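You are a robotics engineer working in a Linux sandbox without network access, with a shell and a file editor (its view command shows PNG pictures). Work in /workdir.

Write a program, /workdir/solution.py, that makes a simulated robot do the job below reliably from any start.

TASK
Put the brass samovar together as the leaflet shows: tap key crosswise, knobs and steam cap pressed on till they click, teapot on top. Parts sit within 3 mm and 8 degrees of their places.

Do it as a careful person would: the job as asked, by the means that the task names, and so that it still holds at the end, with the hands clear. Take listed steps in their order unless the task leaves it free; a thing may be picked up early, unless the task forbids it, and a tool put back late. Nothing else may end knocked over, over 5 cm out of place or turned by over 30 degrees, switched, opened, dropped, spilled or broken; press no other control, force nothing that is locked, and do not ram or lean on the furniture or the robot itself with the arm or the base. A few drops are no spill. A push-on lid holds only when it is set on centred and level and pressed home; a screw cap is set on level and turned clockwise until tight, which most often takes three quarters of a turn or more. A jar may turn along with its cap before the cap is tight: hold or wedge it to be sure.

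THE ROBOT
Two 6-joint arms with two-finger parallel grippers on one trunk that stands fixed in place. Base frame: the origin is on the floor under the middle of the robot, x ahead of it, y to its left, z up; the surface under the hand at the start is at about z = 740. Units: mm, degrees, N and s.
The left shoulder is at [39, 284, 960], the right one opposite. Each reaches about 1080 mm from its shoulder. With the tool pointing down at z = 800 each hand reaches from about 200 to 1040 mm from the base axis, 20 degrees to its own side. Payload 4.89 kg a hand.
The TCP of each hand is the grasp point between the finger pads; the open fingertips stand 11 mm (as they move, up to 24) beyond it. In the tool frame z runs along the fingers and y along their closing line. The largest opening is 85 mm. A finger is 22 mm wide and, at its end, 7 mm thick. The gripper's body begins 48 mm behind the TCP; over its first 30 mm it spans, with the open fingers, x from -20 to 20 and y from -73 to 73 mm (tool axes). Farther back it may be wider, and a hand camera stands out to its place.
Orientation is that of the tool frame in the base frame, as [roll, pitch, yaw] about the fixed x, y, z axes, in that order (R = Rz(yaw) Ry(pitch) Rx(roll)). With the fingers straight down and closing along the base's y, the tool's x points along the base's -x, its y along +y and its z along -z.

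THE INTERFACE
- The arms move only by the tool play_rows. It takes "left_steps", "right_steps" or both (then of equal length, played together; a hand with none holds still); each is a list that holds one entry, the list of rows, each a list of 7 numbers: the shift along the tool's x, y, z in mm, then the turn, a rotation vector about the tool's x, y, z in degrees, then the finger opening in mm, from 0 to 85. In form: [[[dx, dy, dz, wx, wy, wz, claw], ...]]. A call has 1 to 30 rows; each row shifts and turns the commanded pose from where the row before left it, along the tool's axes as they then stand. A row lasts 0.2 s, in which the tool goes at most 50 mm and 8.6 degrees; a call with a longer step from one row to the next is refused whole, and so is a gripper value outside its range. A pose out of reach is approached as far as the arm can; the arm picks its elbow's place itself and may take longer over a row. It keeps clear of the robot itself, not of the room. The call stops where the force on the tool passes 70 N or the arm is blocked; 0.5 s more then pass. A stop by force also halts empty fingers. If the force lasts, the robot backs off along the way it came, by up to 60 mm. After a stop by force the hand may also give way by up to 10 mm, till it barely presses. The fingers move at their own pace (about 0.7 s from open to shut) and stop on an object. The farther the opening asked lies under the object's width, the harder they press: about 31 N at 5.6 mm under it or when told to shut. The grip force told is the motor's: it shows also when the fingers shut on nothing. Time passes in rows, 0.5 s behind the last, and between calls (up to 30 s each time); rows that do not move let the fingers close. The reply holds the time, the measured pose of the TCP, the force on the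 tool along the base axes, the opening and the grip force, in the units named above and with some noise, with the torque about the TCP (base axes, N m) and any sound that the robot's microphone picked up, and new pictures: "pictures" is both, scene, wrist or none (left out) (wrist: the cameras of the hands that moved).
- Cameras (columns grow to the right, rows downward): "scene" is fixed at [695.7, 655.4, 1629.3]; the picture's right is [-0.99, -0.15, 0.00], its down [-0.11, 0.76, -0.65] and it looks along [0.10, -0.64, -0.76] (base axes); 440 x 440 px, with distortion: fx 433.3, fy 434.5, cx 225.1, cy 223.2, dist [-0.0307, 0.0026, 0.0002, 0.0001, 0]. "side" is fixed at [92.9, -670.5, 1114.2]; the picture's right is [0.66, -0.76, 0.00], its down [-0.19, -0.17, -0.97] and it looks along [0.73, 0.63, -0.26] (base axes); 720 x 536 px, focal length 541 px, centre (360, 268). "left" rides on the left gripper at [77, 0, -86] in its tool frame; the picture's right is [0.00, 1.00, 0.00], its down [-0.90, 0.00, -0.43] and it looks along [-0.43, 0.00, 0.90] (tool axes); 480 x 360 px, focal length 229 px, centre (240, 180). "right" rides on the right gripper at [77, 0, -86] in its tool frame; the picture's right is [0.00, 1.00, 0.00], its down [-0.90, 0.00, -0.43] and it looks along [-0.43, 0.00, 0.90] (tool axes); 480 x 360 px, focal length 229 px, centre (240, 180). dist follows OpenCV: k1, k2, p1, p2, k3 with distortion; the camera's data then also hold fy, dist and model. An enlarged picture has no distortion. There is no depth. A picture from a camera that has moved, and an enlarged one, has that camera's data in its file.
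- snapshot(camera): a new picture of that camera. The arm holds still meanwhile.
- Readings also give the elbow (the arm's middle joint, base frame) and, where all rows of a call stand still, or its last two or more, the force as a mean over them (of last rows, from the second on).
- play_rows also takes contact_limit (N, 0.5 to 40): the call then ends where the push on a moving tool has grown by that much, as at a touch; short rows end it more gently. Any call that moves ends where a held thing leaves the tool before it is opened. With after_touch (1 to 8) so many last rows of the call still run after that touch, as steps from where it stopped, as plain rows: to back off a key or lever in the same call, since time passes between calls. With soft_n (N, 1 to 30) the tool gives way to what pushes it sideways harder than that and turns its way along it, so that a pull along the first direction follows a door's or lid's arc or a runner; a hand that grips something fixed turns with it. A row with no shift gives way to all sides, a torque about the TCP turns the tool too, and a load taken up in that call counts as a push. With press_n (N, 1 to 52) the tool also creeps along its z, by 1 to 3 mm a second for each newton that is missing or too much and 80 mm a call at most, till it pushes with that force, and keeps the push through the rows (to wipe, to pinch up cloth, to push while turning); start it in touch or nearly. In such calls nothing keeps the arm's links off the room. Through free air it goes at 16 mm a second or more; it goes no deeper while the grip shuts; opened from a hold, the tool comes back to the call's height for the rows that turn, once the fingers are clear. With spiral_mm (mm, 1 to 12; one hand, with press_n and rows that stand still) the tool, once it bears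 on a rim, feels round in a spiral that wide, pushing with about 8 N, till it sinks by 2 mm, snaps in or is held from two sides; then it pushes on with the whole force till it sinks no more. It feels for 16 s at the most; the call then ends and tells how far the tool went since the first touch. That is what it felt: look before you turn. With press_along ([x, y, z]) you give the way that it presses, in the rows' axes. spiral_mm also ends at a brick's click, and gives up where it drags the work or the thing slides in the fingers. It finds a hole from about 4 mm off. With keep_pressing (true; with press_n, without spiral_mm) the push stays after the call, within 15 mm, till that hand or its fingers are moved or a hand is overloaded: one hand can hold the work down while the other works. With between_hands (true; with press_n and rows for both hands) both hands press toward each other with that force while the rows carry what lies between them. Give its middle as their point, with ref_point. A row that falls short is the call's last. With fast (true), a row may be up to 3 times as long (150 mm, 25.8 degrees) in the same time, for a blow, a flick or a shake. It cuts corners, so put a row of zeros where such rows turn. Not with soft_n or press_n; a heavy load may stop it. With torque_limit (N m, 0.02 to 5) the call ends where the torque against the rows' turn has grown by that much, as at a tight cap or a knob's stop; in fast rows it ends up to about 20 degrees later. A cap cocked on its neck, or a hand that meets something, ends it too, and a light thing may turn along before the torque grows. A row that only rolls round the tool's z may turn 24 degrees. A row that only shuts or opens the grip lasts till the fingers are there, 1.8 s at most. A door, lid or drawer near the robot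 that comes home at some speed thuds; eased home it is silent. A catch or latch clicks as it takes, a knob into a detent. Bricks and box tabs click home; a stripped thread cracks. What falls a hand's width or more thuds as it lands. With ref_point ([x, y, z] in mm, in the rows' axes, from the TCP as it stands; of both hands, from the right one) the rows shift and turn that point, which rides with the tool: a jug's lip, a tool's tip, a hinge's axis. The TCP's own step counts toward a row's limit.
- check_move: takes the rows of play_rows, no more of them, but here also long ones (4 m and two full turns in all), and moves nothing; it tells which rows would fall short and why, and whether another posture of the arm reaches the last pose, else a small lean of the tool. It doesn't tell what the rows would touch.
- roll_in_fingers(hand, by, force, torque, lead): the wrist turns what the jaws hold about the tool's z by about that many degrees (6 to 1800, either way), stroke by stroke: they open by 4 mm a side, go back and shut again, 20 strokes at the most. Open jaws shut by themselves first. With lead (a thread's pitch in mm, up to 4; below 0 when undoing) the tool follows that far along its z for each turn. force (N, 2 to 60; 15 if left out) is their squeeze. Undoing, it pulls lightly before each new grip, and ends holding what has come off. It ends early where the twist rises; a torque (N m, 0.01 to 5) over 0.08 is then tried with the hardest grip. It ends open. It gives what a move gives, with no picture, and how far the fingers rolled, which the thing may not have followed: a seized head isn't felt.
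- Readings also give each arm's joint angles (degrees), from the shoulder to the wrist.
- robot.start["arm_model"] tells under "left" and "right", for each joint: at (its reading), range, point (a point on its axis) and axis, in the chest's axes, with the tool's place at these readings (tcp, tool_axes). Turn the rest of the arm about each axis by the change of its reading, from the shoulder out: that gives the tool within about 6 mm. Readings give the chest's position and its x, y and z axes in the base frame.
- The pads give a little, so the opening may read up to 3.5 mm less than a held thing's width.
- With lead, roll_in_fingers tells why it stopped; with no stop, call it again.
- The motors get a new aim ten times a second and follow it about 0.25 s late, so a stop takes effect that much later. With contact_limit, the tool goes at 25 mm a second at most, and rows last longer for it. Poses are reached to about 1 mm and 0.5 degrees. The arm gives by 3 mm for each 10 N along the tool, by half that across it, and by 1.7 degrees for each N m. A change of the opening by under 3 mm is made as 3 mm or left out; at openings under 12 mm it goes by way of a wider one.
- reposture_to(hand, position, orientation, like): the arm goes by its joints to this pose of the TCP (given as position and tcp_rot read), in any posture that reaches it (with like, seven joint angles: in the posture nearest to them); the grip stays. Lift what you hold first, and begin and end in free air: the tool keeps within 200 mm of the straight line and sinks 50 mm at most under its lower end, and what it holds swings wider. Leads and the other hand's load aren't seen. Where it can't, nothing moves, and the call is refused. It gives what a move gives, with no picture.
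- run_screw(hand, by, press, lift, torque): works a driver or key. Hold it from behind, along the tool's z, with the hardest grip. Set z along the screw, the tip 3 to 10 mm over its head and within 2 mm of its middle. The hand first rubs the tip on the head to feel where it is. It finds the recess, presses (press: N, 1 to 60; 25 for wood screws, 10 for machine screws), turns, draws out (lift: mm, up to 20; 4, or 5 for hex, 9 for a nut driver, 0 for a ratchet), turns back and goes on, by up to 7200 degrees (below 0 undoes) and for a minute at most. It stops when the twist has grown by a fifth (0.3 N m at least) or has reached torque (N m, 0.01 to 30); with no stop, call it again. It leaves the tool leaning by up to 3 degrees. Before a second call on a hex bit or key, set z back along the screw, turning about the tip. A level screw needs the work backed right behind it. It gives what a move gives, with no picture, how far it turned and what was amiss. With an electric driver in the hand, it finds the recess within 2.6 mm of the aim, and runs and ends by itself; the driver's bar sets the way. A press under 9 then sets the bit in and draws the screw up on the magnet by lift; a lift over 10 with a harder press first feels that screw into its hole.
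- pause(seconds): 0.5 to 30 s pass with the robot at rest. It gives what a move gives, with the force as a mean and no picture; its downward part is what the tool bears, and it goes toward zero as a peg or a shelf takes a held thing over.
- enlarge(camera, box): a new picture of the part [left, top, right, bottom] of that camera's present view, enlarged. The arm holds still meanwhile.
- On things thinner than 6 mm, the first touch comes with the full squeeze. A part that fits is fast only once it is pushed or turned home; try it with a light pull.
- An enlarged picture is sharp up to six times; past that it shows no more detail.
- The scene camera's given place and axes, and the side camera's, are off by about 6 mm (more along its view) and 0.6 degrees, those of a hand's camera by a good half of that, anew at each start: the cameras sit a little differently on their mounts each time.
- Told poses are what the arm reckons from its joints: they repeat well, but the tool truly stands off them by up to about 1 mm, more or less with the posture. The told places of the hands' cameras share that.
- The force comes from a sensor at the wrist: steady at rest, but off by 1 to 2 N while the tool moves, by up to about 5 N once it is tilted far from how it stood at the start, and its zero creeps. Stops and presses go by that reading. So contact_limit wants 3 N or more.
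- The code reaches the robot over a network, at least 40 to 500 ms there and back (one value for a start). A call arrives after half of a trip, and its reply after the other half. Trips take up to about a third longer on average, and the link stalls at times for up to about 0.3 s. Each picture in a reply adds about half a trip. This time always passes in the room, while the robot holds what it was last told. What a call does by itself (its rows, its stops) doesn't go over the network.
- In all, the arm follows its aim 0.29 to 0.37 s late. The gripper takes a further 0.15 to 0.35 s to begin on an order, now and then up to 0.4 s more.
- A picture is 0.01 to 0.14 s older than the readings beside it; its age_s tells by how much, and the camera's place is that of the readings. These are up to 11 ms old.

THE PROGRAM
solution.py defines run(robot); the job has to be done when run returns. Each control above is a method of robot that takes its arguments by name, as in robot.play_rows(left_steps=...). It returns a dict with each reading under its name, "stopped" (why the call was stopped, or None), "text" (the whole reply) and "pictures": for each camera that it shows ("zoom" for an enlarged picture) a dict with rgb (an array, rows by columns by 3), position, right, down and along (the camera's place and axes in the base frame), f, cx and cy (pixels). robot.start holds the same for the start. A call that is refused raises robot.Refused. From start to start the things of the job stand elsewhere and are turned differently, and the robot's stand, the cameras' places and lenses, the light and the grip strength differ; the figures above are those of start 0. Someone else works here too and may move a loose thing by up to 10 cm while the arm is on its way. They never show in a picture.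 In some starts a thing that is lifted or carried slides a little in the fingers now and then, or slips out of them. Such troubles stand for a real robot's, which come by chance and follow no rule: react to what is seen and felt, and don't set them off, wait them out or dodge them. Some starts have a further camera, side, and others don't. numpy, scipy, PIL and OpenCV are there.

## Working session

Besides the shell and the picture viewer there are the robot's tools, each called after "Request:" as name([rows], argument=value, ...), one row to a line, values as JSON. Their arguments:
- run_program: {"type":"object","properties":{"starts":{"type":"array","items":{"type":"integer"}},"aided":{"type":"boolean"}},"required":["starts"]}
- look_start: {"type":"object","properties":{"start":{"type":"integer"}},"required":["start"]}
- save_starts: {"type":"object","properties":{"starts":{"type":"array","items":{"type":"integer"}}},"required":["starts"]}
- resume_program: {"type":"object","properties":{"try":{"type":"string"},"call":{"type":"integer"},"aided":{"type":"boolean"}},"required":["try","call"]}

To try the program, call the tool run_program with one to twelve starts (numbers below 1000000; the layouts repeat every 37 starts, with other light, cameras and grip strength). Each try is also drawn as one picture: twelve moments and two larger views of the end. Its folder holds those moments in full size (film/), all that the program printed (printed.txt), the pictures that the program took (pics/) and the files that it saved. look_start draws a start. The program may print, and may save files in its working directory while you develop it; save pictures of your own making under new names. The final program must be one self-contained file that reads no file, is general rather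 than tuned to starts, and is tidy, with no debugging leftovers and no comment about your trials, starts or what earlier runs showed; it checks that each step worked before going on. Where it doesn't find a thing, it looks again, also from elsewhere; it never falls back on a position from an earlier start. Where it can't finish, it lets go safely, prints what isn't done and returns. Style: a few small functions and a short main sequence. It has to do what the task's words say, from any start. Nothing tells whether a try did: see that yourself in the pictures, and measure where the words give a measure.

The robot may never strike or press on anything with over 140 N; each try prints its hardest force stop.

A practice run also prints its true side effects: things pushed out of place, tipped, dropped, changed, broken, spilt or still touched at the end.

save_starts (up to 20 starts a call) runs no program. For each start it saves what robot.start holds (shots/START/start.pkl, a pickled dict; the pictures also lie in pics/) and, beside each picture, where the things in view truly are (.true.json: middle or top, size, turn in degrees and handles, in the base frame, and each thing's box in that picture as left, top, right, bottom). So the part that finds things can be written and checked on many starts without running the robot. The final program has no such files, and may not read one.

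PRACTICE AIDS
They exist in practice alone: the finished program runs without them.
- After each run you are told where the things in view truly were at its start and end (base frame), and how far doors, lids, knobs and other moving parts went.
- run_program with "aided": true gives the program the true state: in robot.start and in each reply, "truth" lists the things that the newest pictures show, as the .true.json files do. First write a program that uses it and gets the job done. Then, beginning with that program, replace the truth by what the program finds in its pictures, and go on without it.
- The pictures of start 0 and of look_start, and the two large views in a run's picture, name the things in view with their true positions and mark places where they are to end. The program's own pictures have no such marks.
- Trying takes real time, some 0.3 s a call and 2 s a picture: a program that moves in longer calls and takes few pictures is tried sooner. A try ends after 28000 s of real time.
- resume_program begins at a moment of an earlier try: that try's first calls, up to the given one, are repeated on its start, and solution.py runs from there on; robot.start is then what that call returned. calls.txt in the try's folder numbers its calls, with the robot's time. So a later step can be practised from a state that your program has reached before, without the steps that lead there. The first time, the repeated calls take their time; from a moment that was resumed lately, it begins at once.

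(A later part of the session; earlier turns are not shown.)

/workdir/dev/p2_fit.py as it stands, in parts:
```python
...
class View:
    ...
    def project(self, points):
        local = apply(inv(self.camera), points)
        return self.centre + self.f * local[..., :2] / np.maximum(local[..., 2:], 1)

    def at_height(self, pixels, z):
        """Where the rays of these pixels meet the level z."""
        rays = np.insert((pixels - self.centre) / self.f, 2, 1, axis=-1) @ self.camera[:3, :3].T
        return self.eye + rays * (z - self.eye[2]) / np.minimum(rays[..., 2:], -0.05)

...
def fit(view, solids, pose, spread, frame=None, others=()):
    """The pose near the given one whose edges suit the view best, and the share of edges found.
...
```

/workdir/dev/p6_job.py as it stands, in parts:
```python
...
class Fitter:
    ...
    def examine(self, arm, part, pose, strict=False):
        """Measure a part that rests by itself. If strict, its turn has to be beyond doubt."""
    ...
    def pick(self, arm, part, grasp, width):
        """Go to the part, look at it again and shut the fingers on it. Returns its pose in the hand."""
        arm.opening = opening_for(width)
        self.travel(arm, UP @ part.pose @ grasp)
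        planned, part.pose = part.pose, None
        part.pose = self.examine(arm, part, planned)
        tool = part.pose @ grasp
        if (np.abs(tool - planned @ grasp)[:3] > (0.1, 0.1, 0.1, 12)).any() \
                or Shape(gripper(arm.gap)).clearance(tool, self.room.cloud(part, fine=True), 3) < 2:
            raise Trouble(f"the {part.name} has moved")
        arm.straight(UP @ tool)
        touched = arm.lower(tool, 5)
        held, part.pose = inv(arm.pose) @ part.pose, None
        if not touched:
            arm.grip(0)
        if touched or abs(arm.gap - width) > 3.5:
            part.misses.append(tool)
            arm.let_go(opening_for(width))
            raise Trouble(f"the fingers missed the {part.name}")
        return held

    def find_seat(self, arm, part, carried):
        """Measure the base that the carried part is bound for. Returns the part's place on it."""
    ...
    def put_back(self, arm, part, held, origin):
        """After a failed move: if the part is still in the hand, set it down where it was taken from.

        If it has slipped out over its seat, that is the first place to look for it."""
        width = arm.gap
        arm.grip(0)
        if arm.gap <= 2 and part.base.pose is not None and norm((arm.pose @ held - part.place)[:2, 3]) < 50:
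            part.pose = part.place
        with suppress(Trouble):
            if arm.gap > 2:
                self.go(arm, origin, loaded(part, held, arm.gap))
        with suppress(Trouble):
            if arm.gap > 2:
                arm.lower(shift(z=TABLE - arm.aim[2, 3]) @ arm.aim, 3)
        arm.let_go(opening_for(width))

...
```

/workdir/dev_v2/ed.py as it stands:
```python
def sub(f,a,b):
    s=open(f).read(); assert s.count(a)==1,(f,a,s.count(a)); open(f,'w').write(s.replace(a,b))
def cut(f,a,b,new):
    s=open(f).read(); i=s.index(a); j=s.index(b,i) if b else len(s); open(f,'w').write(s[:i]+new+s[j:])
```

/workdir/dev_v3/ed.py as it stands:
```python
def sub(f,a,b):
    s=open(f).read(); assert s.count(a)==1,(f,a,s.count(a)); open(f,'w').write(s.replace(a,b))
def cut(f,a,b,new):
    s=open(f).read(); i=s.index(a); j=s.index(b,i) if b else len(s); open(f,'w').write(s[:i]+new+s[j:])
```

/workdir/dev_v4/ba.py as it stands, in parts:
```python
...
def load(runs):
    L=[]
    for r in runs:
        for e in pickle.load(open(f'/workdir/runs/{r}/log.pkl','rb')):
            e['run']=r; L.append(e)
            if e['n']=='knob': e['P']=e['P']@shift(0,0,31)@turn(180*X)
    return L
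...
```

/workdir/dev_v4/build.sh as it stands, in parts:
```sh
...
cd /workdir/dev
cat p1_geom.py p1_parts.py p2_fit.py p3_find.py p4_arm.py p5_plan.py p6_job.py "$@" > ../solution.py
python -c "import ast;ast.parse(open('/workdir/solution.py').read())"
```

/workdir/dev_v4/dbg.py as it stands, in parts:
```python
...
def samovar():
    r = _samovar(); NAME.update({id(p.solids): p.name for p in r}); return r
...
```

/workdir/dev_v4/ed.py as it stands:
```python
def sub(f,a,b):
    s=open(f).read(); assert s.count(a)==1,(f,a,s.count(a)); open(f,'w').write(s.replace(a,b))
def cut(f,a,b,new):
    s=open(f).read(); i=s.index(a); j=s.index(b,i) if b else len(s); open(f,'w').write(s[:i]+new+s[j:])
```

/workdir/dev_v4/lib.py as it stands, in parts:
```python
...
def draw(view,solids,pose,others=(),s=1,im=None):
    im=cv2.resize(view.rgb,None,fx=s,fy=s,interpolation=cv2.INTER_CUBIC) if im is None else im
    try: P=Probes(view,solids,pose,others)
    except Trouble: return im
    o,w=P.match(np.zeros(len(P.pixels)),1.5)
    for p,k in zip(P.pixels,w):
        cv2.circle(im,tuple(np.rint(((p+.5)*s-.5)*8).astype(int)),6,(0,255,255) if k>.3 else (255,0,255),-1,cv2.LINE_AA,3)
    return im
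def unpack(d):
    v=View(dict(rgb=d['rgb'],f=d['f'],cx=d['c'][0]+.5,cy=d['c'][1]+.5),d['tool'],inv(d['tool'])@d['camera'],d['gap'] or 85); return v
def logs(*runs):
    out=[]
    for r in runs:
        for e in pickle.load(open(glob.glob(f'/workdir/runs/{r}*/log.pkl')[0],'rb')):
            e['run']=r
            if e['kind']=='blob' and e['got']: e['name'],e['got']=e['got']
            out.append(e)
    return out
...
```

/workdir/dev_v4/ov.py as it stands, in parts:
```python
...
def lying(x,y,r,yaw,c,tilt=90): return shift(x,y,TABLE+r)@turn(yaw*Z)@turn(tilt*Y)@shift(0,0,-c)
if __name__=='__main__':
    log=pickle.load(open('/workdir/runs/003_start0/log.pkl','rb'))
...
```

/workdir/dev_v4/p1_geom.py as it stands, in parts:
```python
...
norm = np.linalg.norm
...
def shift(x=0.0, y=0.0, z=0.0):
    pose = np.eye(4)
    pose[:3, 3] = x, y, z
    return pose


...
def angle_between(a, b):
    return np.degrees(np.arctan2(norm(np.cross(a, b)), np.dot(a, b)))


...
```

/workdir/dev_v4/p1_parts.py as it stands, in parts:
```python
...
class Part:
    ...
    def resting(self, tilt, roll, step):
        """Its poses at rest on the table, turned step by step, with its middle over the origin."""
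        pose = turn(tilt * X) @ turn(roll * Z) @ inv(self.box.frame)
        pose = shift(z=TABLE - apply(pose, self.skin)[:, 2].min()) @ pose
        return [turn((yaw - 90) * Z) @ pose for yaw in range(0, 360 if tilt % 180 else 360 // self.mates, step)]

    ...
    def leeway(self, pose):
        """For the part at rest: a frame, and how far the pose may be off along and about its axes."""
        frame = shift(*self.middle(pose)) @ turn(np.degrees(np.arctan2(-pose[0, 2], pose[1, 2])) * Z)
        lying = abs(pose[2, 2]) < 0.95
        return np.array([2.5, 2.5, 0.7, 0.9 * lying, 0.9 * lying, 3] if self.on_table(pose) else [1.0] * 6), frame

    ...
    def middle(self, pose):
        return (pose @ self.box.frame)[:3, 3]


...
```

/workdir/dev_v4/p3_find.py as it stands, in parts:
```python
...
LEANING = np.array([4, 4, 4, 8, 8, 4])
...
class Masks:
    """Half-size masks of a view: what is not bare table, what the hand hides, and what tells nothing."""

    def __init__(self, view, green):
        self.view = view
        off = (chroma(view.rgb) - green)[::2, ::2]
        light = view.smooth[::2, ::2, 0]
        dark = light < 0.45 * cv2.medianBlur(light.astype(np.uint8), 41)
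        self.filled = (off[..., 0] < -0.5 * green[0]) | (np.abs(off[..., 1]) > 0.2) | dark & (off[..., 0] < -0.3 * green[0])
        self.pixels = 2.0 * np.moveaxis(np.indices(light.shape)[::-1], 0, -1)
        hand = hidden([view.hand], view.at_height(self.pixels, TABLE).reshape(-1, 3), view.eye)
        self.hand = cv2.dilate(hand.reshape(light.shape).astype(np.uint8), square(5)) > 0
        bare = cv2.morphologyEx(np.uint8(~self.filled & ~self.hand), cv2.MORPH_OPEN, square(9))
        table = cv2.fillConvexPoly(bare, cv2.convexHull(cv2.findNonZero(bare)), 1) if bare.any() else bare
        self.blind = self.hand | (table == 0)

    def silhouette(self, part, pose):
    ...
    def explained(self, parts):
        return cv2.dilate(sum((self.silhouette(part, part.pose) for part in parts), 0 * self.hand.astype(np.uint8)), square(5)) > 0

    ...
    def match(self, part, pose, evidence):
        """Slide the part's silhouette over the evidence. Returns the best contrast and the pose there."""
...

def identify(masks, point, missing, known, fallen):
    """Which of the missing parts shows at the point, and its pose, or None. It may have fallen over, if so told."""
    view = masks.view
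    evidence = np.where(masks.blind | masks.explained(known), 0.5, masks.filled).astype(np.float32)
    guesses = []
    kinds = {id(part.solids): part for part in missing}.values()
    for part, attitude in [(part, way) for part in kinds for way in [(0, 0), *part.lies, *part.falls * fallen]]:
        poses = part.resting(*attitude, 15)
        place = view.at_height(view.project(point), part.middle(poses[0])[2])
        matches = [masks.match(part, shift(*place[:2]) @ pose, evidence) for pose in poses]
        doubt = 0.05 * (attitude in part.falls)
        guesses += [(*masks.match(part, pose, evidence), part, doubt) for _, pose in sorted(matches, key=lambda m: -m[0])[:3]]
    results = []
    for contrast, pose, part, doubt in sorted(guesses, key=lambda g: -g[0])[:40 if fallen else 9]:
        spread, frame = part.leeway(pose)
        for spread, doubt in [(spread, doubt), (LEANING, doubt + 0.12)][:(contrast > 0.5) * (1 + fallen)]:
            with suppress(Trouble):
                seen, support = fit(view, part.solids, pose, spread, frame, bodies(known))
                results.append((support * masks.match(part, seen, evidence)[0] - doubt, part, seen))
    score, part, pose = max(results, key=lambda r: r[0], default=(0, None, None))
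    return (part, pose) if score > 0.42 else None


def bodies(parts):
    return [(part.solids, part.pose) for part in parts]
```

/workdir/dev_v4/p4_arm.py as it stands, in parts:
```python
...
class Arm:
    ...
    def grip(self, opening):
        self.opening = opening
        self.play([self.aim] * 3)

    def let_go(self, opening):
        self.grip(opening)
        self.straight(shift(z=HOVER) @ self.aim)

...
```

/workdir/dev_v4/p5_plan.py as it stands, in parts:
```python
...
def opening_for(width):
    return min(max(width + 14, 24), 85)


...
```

View /workdir/runs/032_start161/film.png

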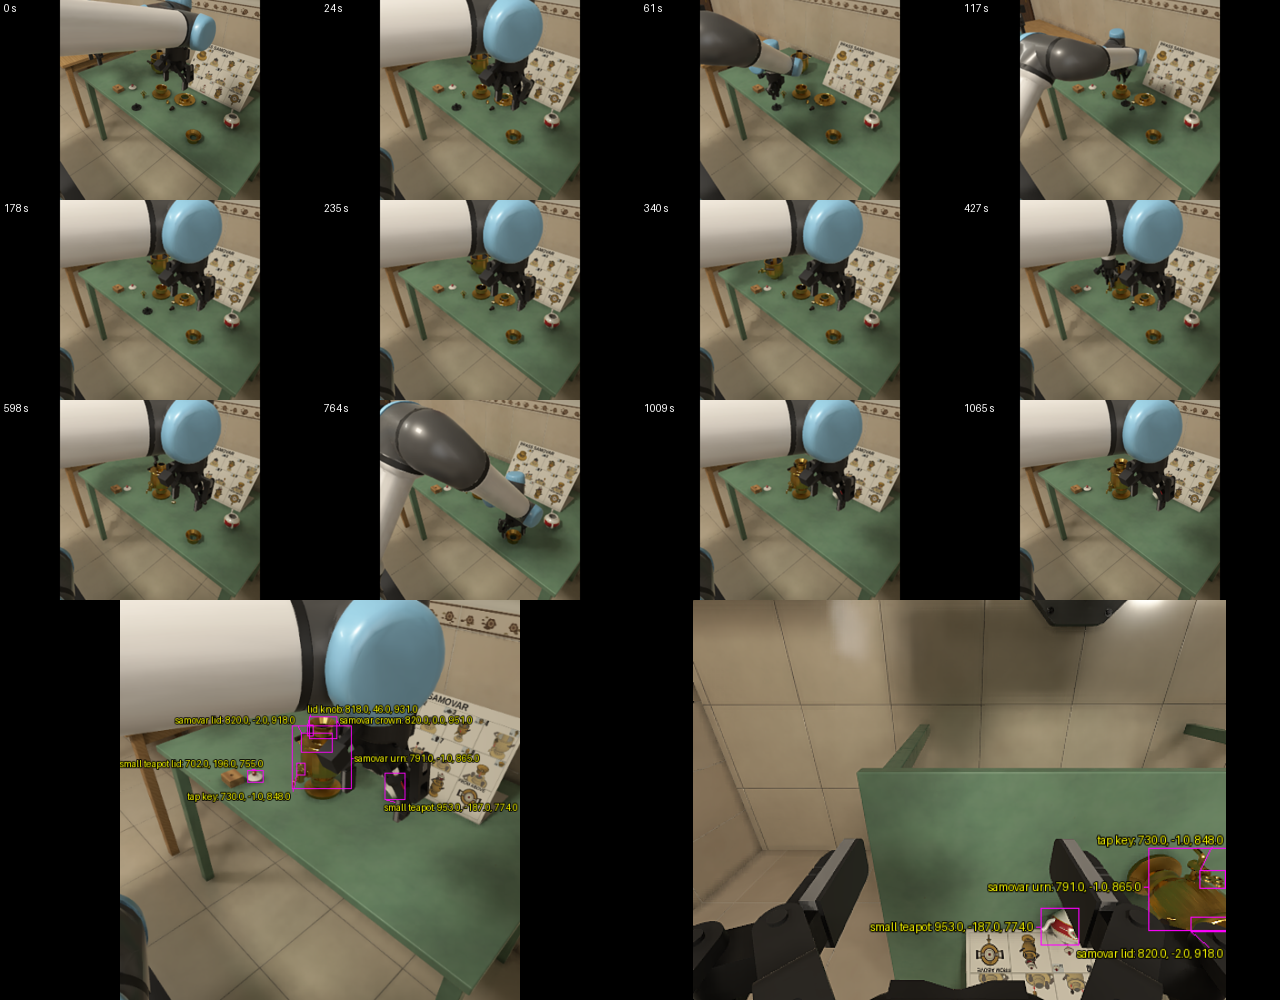

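```bash
cd /workdir/dev && cat > /tmp/v.py <<'E'
import pickle,cv2,numpy as np
L=pickle.load(open('/workdir/runs/032_start161/log.pkl','rb'))
ims=[e['view']['rgb'] for e in L if e['kind']=='scan' and e['n']>330]
ims=[ims[i] for i in (0,1,4,5,6,7)]
cv2.imwrite('/tmp/m.png',np.vstack([np.hstack(ims[:3]),np.hstack(ims[3:6])])[...,::-1])
E
python3 /tmp/v.py; cat tid.py; cat lib.py; cat state.py
```

```text
from lib import *
runs=sorted(d.split('/')[-1] for d in glob.glob('/workdir/runs/02[78]_start*'))[int(sys.argv[1])::2]
for r in runs:
    L=logs(r); n0=[e['n'] for e in L if e['kind']=='chart'][0]; green=[e for e in L if e['kind']=='scan']
    seen=0
    for e in L:
        if e['kind']!='blob' or e['n']<=n0: continue
        if e['got'] is None and e['point'][0]>1000 and e['n']%3: continue
        P={p.name:p for p in samovar()}
        for k,p in e['others']: P[k].pose=p
        g=min((s for s in green),key=lambda s:norm((inv(s['view']['tool'])@s['view']['camera']-inv(e['view']['tool'])@e['view']['camera'])))['green']
        t=time.time(); got=identify(Masks(unpack(e['view']),g),e['point'],[P[k] for k in e['missing']],[P[k] for k,_ in e['others']],True)
        d=lambda name,p: '%s %s t%.0f'%(name,P[name].middle(p).round(),angle_between(p[:3,2],Z))
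        old=e['got'] is not None and d(e['name'],e['got']); new=got and d(got[0].name,got[1])
        same=(not old and not new) or (old and new and norm(e['got'][:3,3]-got[1][:3,3])<3 and angle_between(e['got'][:3,2],got[1][:3,2])<4)
        if not same : print(r,e['n'],e['point'][:2].round(),old,'=>',new,'%.2f %.0fs'%(0,time.time()-t),flush=True)
import sys,pickle,time,json,glob; sys.path.insert(0,'/workdir/dev')
from mont import mont
for f in ('p1_geom.py','p1_parts.py','p2_fit.py','p3_find.py','p4_arm.py','p5_plan.py'): exec(compile(open('/workdir/dev/'+f).read(),f,'exec'))
np.set_printoptions(precision=2,suppress=True,linewidth=170)
NAMES={'fire grate':'grate','samovar urn':'urn','tap key':'tap key','samovar lid':'lid','samovar crown':'crown','small teapot':'teapot','small teapot lid':'teapot lid','lid knob':'knob','steam cap':'steam cap','key block':'key block','samovar stand':'stand'}
def truth_pose(t,part):
    n=NAMES[t['name']]; c=t['centre']
    if t['tilt']<45:
        yaw=-90 if n=='stand' else t['yaw']+180*(n=='teapot')
        return shift(c[0],c[1],t['foot_top_z'][0])@turn(yaw*Z)@shift(0,29*(n=='urn'))
    return shift(*c[:2])@turn((t['yaw']+180+180*(n=='knob'))*Z)@part.resting(*part.lies[0],360)[0]
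def things(s):
    T={}
    for f in glob.glob(f'/workdir/shots/{s}/pics/*.true.json'):
        for t in json.load(open(f))['things']:
            if t['name'] in NAMES: T[t['name']+str(t['centre'])]=t
    return list(T.values())
def draw(view,solids,pose,others=(),s=1,im=None):
    im=cv2.resize(view.rgb,None,fx=s,fy=s,interpolation=cv2.INTER_CUBIC) if im is None else im
    try: P=Probes(view,solids,pose,others)
    except Trouble: return im
    o,w=P.match(np.zeros(len(P.pixels)),1.5)
    for p,k in zip(P.pixels,w):
        cv2.circle(im,tuple(np.rint(((p+.5)*s-.5)*8).astype(int)),6,(0,255,255) if k>.3 else (255,0,255),-1,cv2.LINE_AA,3)
    return im
def unpack(d):
    v=View(dict(rgb=d['rgb'],f=d['f'],cx=d['c'][0]+.5,cy=d['c'][1]+.5),d['tool'],inv(d['tool'])@d['camera'],d['gap'] or 85); return v
def logs(*runs):
    out=[]
    for r in runs:
        for e in pickle.load(open(glob.glob(f'/workdir/runs/{r}*/log.pkl')[0],'rb')):
            e['run']=r
            if e['kind']=='blob' and e['got']: e['name'],e['got']=e['got']
            out.append(e)
    return out
def rectify(v,pose,xr,zr,s,step=10):
    xs=np.arange(xr[0],xr[1],1/s); zs=np.arange(zr[1],zr[0],-1/s)
    g=np.stack(np.broadcast_arrays(xs[None],0,zs[:,None]),-1)
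    im=sample(v.rgb,v.project(apply(pose,g))).copy()
    for x in range(-100,101,step):
        for z in range(0,200,step): cv2.circle(im,(int((x-xr[0])*s),int((zr[1]-z)*s)),1,(255,255,255) if x and z%50 else (255,0,0),-1)
    return im
from lib import *
from tplan import describe
def room_of(run, n=1e9):
    room=Room(); P={p.name:p for p in room.parts}
    for e in logs(run):
        if e['n']>n: break
        if e['kind']=='chart':
            room.leaflet,room.spots=e['leaflet'],e['spots']; room.inland=e.get('inland')
            if room.inland is None:
                m=np.zeros((321,164),np.uint8); c=((room.spots[:,:2]-(480,-800))/5).astype(int); m[c[:,1],c[:,0]]=1
                m=np.uint8(cv2.distanceTransform(1-m,cv2.DIST_L2,3)<16); room.inland=5*cv2.distanceTransform(m,cv2.DIST_L2,3)
            for k,p in e['others']: P[k].pose=p
            room.sort_knobs()
        elif e['kind'] in('blob',) and e['got'] is not None and len(room.spots): P[e['name']].pose=e['got']
        elif e['kind'] in('table','put  ','seat ') and len(room.spots):
            for k,p in e['others']:
                if 'knob' not in k and e['kind']!='seat ': P[k].pose=p
            ks=[p for k,p in e['others'] if 'knob' in k]
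            if len(ks)==2 and e['kind']!='seat ': P['left knob'].pose,P['right knob'].pose=ks
            P[e['name']].pose=e['got']
    return room,P
```

View /tmp/m.png

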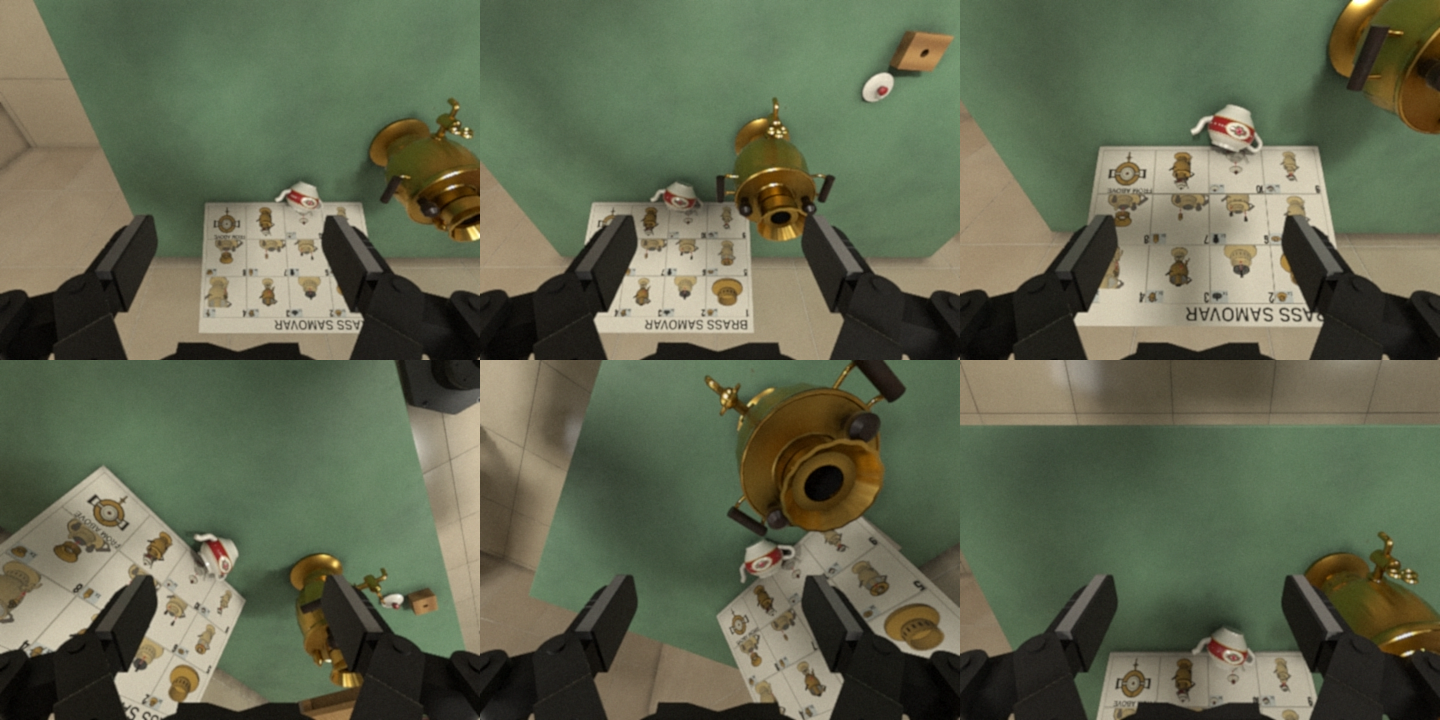

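```bash
cd /workdir/dev && python3 - <<'E'
from ed import *
sub('p6_job.py', '''        """After a failed move: if the part is still in the hand, set it down where it was taken from.

        If it has slipped out over its seat, that is the first place to look for it."""
        width = arm.gap
        arm.grip(0)
        if arm.gap <= 2 and part.base.pose is not None and norm((arm.pose @ held - part.place)[:2, 3]) < 50:
            part.pose = part.place
''', '''        """After a failed move: if the part is still in the hand, set it down where it was taken from.

        If it has left the hand over its seat, look whether it has dropped in."""
        width = arm.gap
        arm.grip(0)
''')
sub('p6_job.py', '''        arm.let_go(opening_for(width))

    def press_home''', '''        arm.let_go(opening_for(width))
        if part.base.pose is not None and norm((arm.pose @ held - part.place)[:2, 3]) < 50:
            part.pose = self.examine(arm, part, part.place)

    def press_home''')
E
cat > /tmp/v.py <<'E'
from lib import *
ims=[]
for r,n in (('032_start151',98),('032_start158',175),('032_start160',95),('032_start162',116),('032_start150',102),('032_start166',133)):
    L=logs(r)
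    s=[e for e in L if e['kind']=='scan' and e['n']<n][-1]
    s2=[e for e in L if e['kind']=='scan' and e['n']>n][0]
    b=[e for e in L if e['kind']=='blob' and e['n']==n][0]
    ims.append(np.hstack([s['view']['rgb'],cv2.resize(b['view']['rgb'],(480,360)),s2['view']['rgb']]))
cv2.imwrite('/tmp/m.png',np.vstack(ims[:5])[...,::-1])
E
PYTHONPATH=.:$PYTHONPATH python3 /tmp/v.py
```

```text
(no output)
```

View /tmp/m.png

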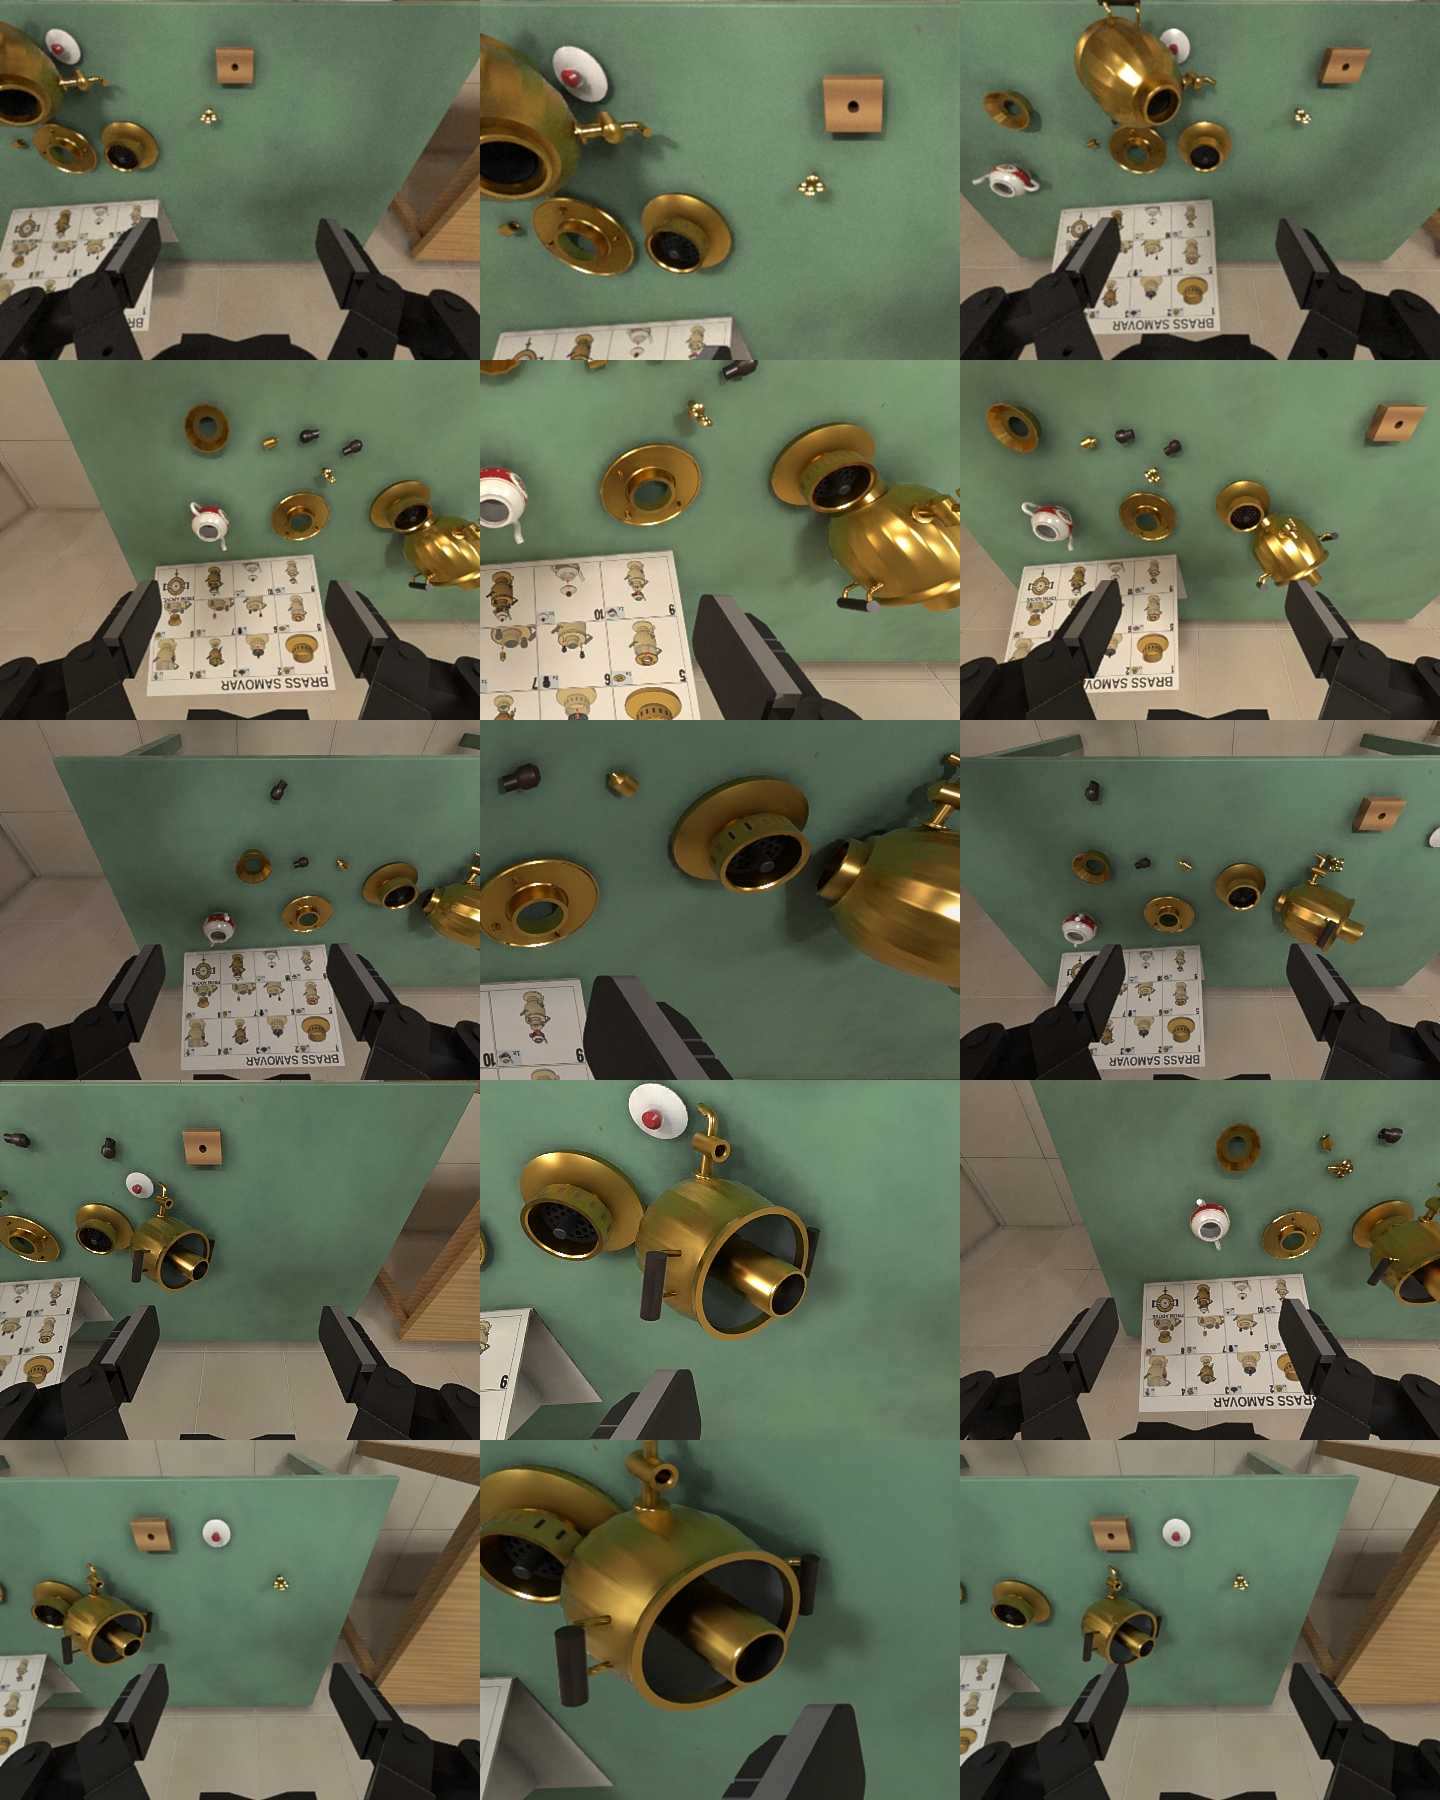

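```bash
cd /workdir/dev && python3 - <<'E'
from ed import *
sub('p3_find.py', '''    """Which of the missing parts shows at the point, and its pose, or None. It may have fallen over, if so told."""''',
 '''    """How likely one of the missing parts shows at the point, which one, and its pose. It may have fallen over, if so told."""''')
sub('p3_find.py', '''    score, part, pose = max(results, key=lambda r: r[0], default=(0, None, None))
    return (part, pose) if score > 0.42 else None
''', '''    return max(results, key=lambda r: r[0], default=(0, None, None))
''')
sub('p3_find.py', '''    def __init__(self, view, green):
        self.view = view
''', '''    def __init__(self, view, green, leaflet):
        self.view = view
''')
sub('p3_find.py', '''        self.blind = self.hand | (table == 0)
''', '''        cv2.fillConvexPoly(table, cv2.convexHull(np.int32(view.project(leaflet) / 2)), 0)
        self.blind = self.hand | (table == 0)
''')
E
grep -l "GAVEUP" ../runs/029*/dbg.txt ../runs/028*/dbg.txt | xargs grep -H GAVEUP | cut -c1-120
cat > tb.py <<'E'
# replay every scan after call n0: blobs are those logged
from lib import *
def replay(r,n0,n1=1e9):
    L=logs(r); leaf=[e for e in L if e['kind']=='chart'][0]['leaflet'][1:]; out=[]
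    for e in L:
        if e['kind']=='scan': g=e['green']
        if e['kind']!='blob' or not n0<=e['n']<=n1: continue
        P={p.name:p for p in samovar()}
        for k,p in e['others']: P[k].pose=p
        known=[P[k] for k,_ in e['others']]
        m=Masks(unpack(e['view']),g,leaf); t=time.time()
        s,part,pose=identify(m,e['point'],[P[k] for k in e['missing']],known,True)
        if part:
            print(r,e['n'],e['point'][:2].round(),'%.2f'%s,part.name,part.middle(pose).round(),'t%.0f'%angle_between(pose[:3,2],Z),'%.0fs'%(time.time()-t),flush=True)
            out.append((s,draw(m.view,part.solids,pose,bodies(known))))
    out.sort(key=lambda o:-o[0]); return [cv2.resize(o[1],(480,360)) for o in out[:3]]
if __name__=='__main__':
    rows=[]
    for a in sys.argv[2:]:
        r,n0=a.split(':'); ims=replay(r,int(n0)); rows.append(np.hstack(ims+[np.zeros((360,480,3),np.uint8)]*(3-len(ims))))
    cv2.imwrite(sys.argv[1],np.vstack(rows)[...,::-1])
E
export OMP_NUM_THREADS=1; (python3 tb.py /tmp/a.png 032_start161:330 032_start151:95 > /tmp/a.txt &  python3 tb.py /tmp/b.png 032_start158:172 > /tmp/b.txt; wait); cat /tmp/a.txt /tmp/b.txt
```

```text
../runs/029_start111/dbg.txt:  424 #170 GAVEUP lid no hand can get at the lid
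../runs/029_start113/dbg.txt:  316 #132 GAVEUP lid no hand can get at the lid
../runs/029_start114/dbg.txt:  252 #108 GAVEUP lid no hand can get at the lid
../runs/029_start89/dbg.txt:  508 #213 GAVEUP lid the lid is nowhere to be seen
../runs/029_start91/dbg.txt:  350 #203 GAVEUP urn the urn is nowhere to be seen
../runs/029_start93/dbg.txt:  372 #200 GAVEUP urn the urn is nowhere to be seen
../runs/028_start82/dbg.txt:  569 #191 GAVEUP left knob no hand can get at the left knob
../runs/028_start82/dbg.txt:  674 #230 GAVEUP right knob no hand can get at the right knob
../runs/028_start82/dbg.txt: 1381 #459 GAVEUP teapot the teapot is nowhere to be seen
../runs/028_start83/dbg.txt: 1665 #519 GAVEUP teapot gave up on the teapot: the part slipped out of the right hand
../runs/028_start84/dbg.txt:  478 #228 GAVEUP left knob the left knob is nowhere to be seen
../runs/028_start84/dbg.txt:  812 #395 GAVEUP crown the crown is nowhere to be seen
../runs/028_start87/dbg.txt: 1190 #401 GAVEUP crown no hand can get at the crown
../runs/028_start88/dbg.txt:  738 #312 GAVEUP urn gave up on the urn: the urn does not sit right
032_start161 336 [1109. -209.] 0.25 teapot [ 955. -190.  773.] t0 2s
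032_start161 345 [1091. -183.] 0.25 teapot [ 953. -189.  773.] t0 1s
032_start161 353 [620. 239.] -0.01 teapot [628. 234. 791.] t60 2s
032_start161 354 [623. 260.] -0.05 teapot [639. 235. 777.] t59 1s
032_start161 355 [620. 223.] 0.04 teapot [633. 244. 783.] t72 2s
032_start161 372 [1087. -107.] 0.31 teapot [ 952. -188.  773.] t0 3s
032_start161 378 [ 995. -267.] 0.27 teapot [ 953. -189.  773.] t0 3s
032_start151 98 [672. -20.] 0.10 urn [672.  31. 831.] t88 1s
032_start151 111 [672. -26.] 0.16 urn [669.  11. 824.] t0 3s
032_start151 127 [678.   5.] 0.19 urn [674. -28. 824.] t0 2s
032_start151 170 [634.  72.] 0.15 urn [645.   2. 795.] t118 2s
032_start151 173 [688. -43.] 0.04 urn [690. -35. 831.] t89 1s
032_start151 177 [670.  34.] 0.13 urn [648.  -8. 795.] t117 2s
032_start158 175 [944. 161.] 0.21 urn [912.  87. 824.] t0 3s
032_start158 184 [958. 131.] 0.21 urn [875. 115. 808.] t59 4s
032_start158 193 [962.  44.] 0.18 urn [913.  72. 808.] t61 3s
032_start158 197 [960.  95.] 0.28 urn [916.  80. 803.] t52 4s
032_start158 199 [894.  70.] 0.24 urn [874. 115. 808.] t60 4s
032_start158 202 [1029.   78.] 0.28 urn [917.  79. 803.] t52 4s
032_start158 206 [932. 160.] 0.24 urn [874. 115. 808.] t60 4s
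032_start158 218 [934. 209.] 0.11 urn [931.  41. 824.] t0 2s
032_start158 222 [919. 103.] 0.27 urn [865.  99. 825.] t60 3s
032_start158 242 [917.  55.] 0.25 urn [914.  71. 809.] t58 4s
032_start158 254 [978. -50.] 0.12 urn [914. 113. 824.] t0 4s
032_start158 255 [916.  43.] 0.14 urn [906. 139. 823.] t0 4s
032_start158 262 [915. 103.] 0.17 urn [874. 115. 808.] t60 4s
032_start158 265 [903.  24.] 0.19 urn [905.  71. 825.] t61 4s
032_start158 266 [961. 192.] 0.15 urn [889. 123. 824.] t0 4s
```

```bash
cd /workdir/dev && python3 -c "
import cv2,numpy as np
cv2.imwrite('/tmp/m.png',np.vstack([cv2.imread('/tmp/a.png'),cv2.imread('/tmp/b.png')]))"
```

```text
(no output)
```

View /tmp/m.png

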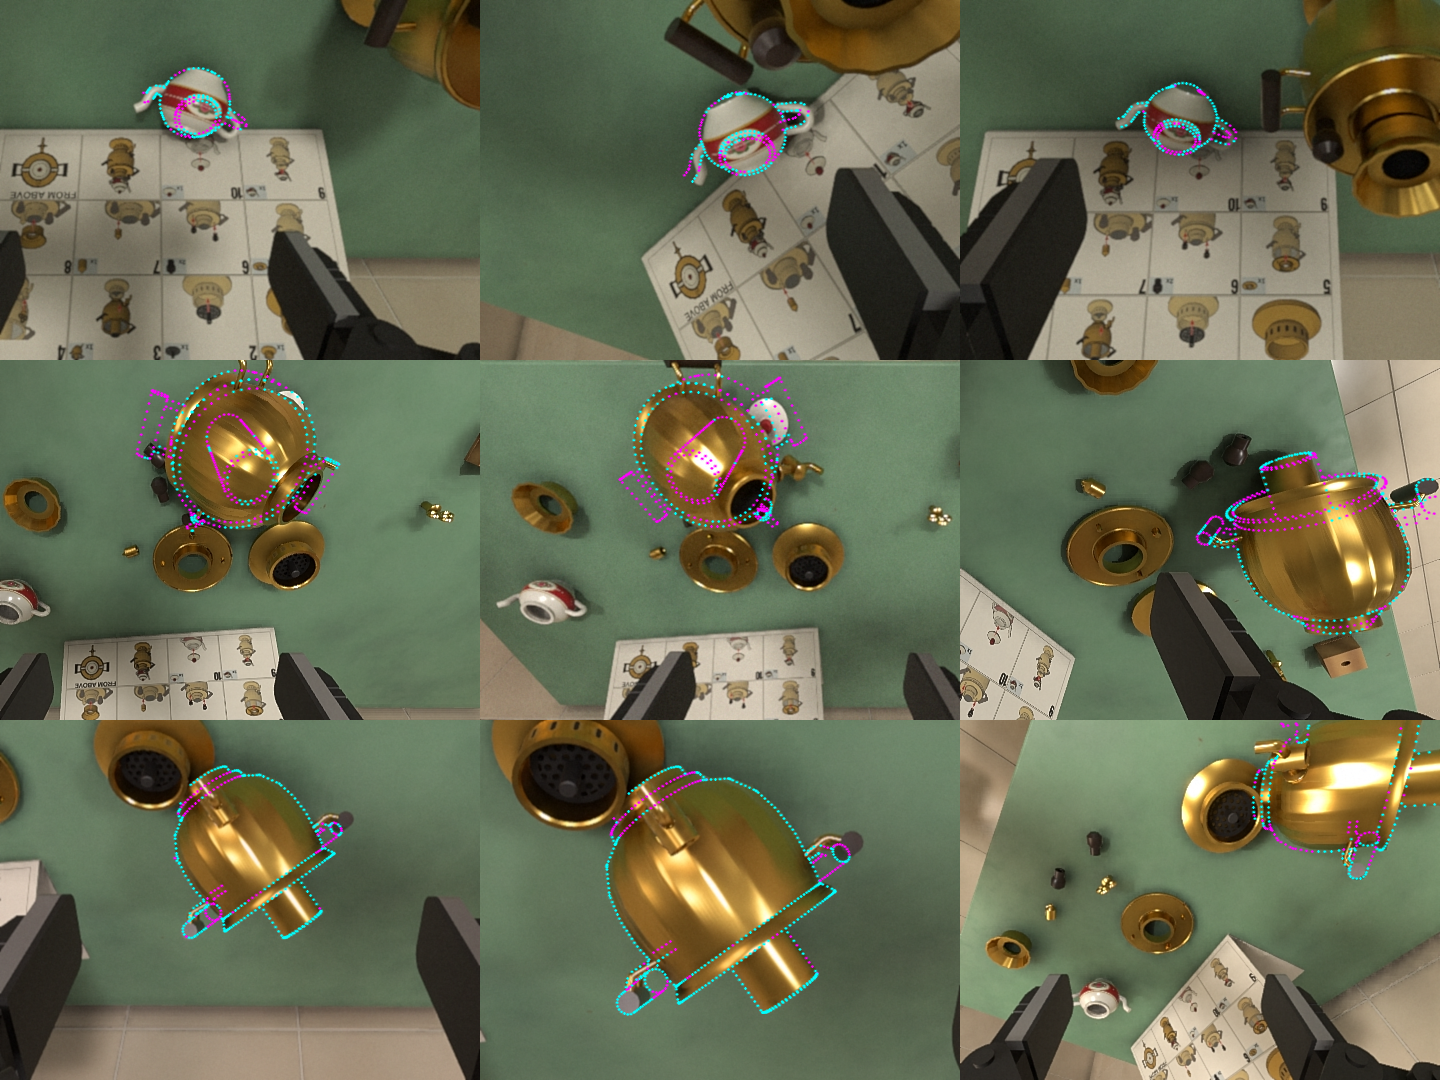

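```bash
cd /workdir/dev && python3 - <<'E'
from ed import *
cut('p3_find.py', 'def identify(', 'def bodies(', '''def identify(masks, point, missing, known, fallen):
    """How well one of the missing parts explains what shows at the point, which one, and its pose.

    If so told, the part may have fallen over, or lean on something in any attitude."""
    view = masks.view
    evidence = np.where(masks.blind | masks.explained(known), 0.5, masks.filled).astype(np.float32)
    kinds = {id(part.solids): part for part in missing}.values()

    def best_of(attitudes, count, spread=None):
        guesses, results = [], [(0, None, None)]
        for part, attitude, doubt in attitudes:
            poses = part.resting(*attitude, 15)
            place = view.at_height(view.project(point), part.middle(poses[0])[2])
            matches = sorted((masks.match(part, shift(*place[:2]) @ pose, evidence) for pose in poses), key=lambda m: -m[0])
            guesses += [(*masks.match(part, pose, evidence), part, doubt) for _, pose in matches[:3]]
        for contrast, pose, part, doubt in sorted(guesses, key=lambda guess: -guess[0])[:count]:
            with suppress(Trouble):
                if contrast > 0.5:
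                    usual, frame = part.leeway(pose)
                    seen, support = fit(view, part.solids, pose, usual if spread is None else spread, frame, bodies(known))
                    results.append((support * masks.match(part, seen, evidence)[0] - doubt, part, seen))
        return max(results, key=lambda result: result[0])

    found = best_of([(part, way, 0.05 * (way in part.falls)) for part in kinds
                     for way in [(0, 0), *part.lies, *part.falls * fallen]], 40 if fallen else 9)
    if fallen and 0.1 < found[0] < 0.55:
        leaning = best_of([(part, (tilt, roll), 0.08) for part in kinds for tilt in range(10, 180, 16)
                           for roll in range(0, 360 // part.mates, 20)], 80, LEANING)
        found = max(found, leaning, key=lambda result: result[0])
    return found


''')
E
export OMP_NUM_THREADS=1; (python3 tb.py /tmp/a.png 032_start161:330 032_start151:95 > /tmp/a.txt &  python3 tb.py /tmp/b.png 032_start158:172 > /tmp/b.txt; wait); cat /tmp/a.txt /tmp/b.txt; python3 -c "
import cv2,numpy as np
cv2.imwrite('/tmp/m.png',np.vstack([cv2.imread('/tmp/a.png'),cv2.imread('/tmp/b.png')]))"
```

```text
032_start161 336 [1109. -209.] 0.34 teapot [ 950. -190.  777.] t58 13s
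032_start161 345 [1091. -183.] 0.31 teapot [ 949. -188.  777.] t60 15s
032_start161 355 [620. 223.] 0.02 teapot [633. 238. 786.] t60 2s
032_start161 372 [1087. -107.] 0.31 teapot [ 952. -188.  773.] t0 16s
032_start161 378 [ 995. -267.] 0.35 teapot [ 951. -187.  777.] t58 16s
032_start151 98 [672. -20.] 0.11 urn [645.  45. 846.] t127 16s
032_start151 111 [672. -26.] 0.39 urn [660.   9. 795.] t136 25s
032_start151 127 [678.   5.] 0.36 urn [658.   9. 796.] t137 24s
032_start151 170 [634.  72.] 0.32 urn [659.   9. 799.] t138 25s
032_start151 173 [688. -43.] 0.04 urn [690. -35. 831.] t89 1s
032_start151 177 [670.  34.] 0.13 urn [648.  -8. 795.] t117 21s
032_start158 175 [944. 161.] 0.27 urn [885. 106. 825.] t57 19s
032_start158 184 [958. 131.] 0.48 urn [874.  93. 833.] t52 26s
032_start158 193 [962.  44.] 0.39 urn [872.  89. 831.] t53 26s
032_start158 197 [960.  95.] 0.52 urn [871.  91. 833.] t53 28s
032_start158 199 [894.  70.] 0.52 urn [870.  90. 834.] t52 26s
032_start158 202 [1029.   78.] 0.52 urn [872.  90. 832.] t53 27s
032_start158 206 [932. 160.] 0.52 urn [870.  90. 834.] t52 25s
032_start158 218 [934. 209.] 0.11 urn [931.  41. 824.] t0 23s
032_start158 222 [919. 103.] 0.52 urn [873.  92. 832.] t53 22s
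032_start158 242 [917.  55.] 0.38 urn [870.  91. 831.] t53 27s
032_start158 254 [978. -50.] 0.12 urn [914. 113. 824.] t0 26s
032_start158 255 [916.  43.] 0.14 urn [906. 139. 823.] t0 25s
032_start158 262 [915. 103.] 0.50 urn [871.  92. 833.] t52 27s
032_start158 265 [903.  24.] 0.43 urn [872.  89. 835.] t51 25s
032_start158 266 [961. 192.] 0.33 urn [915.  82. 805.] t51 25s
```

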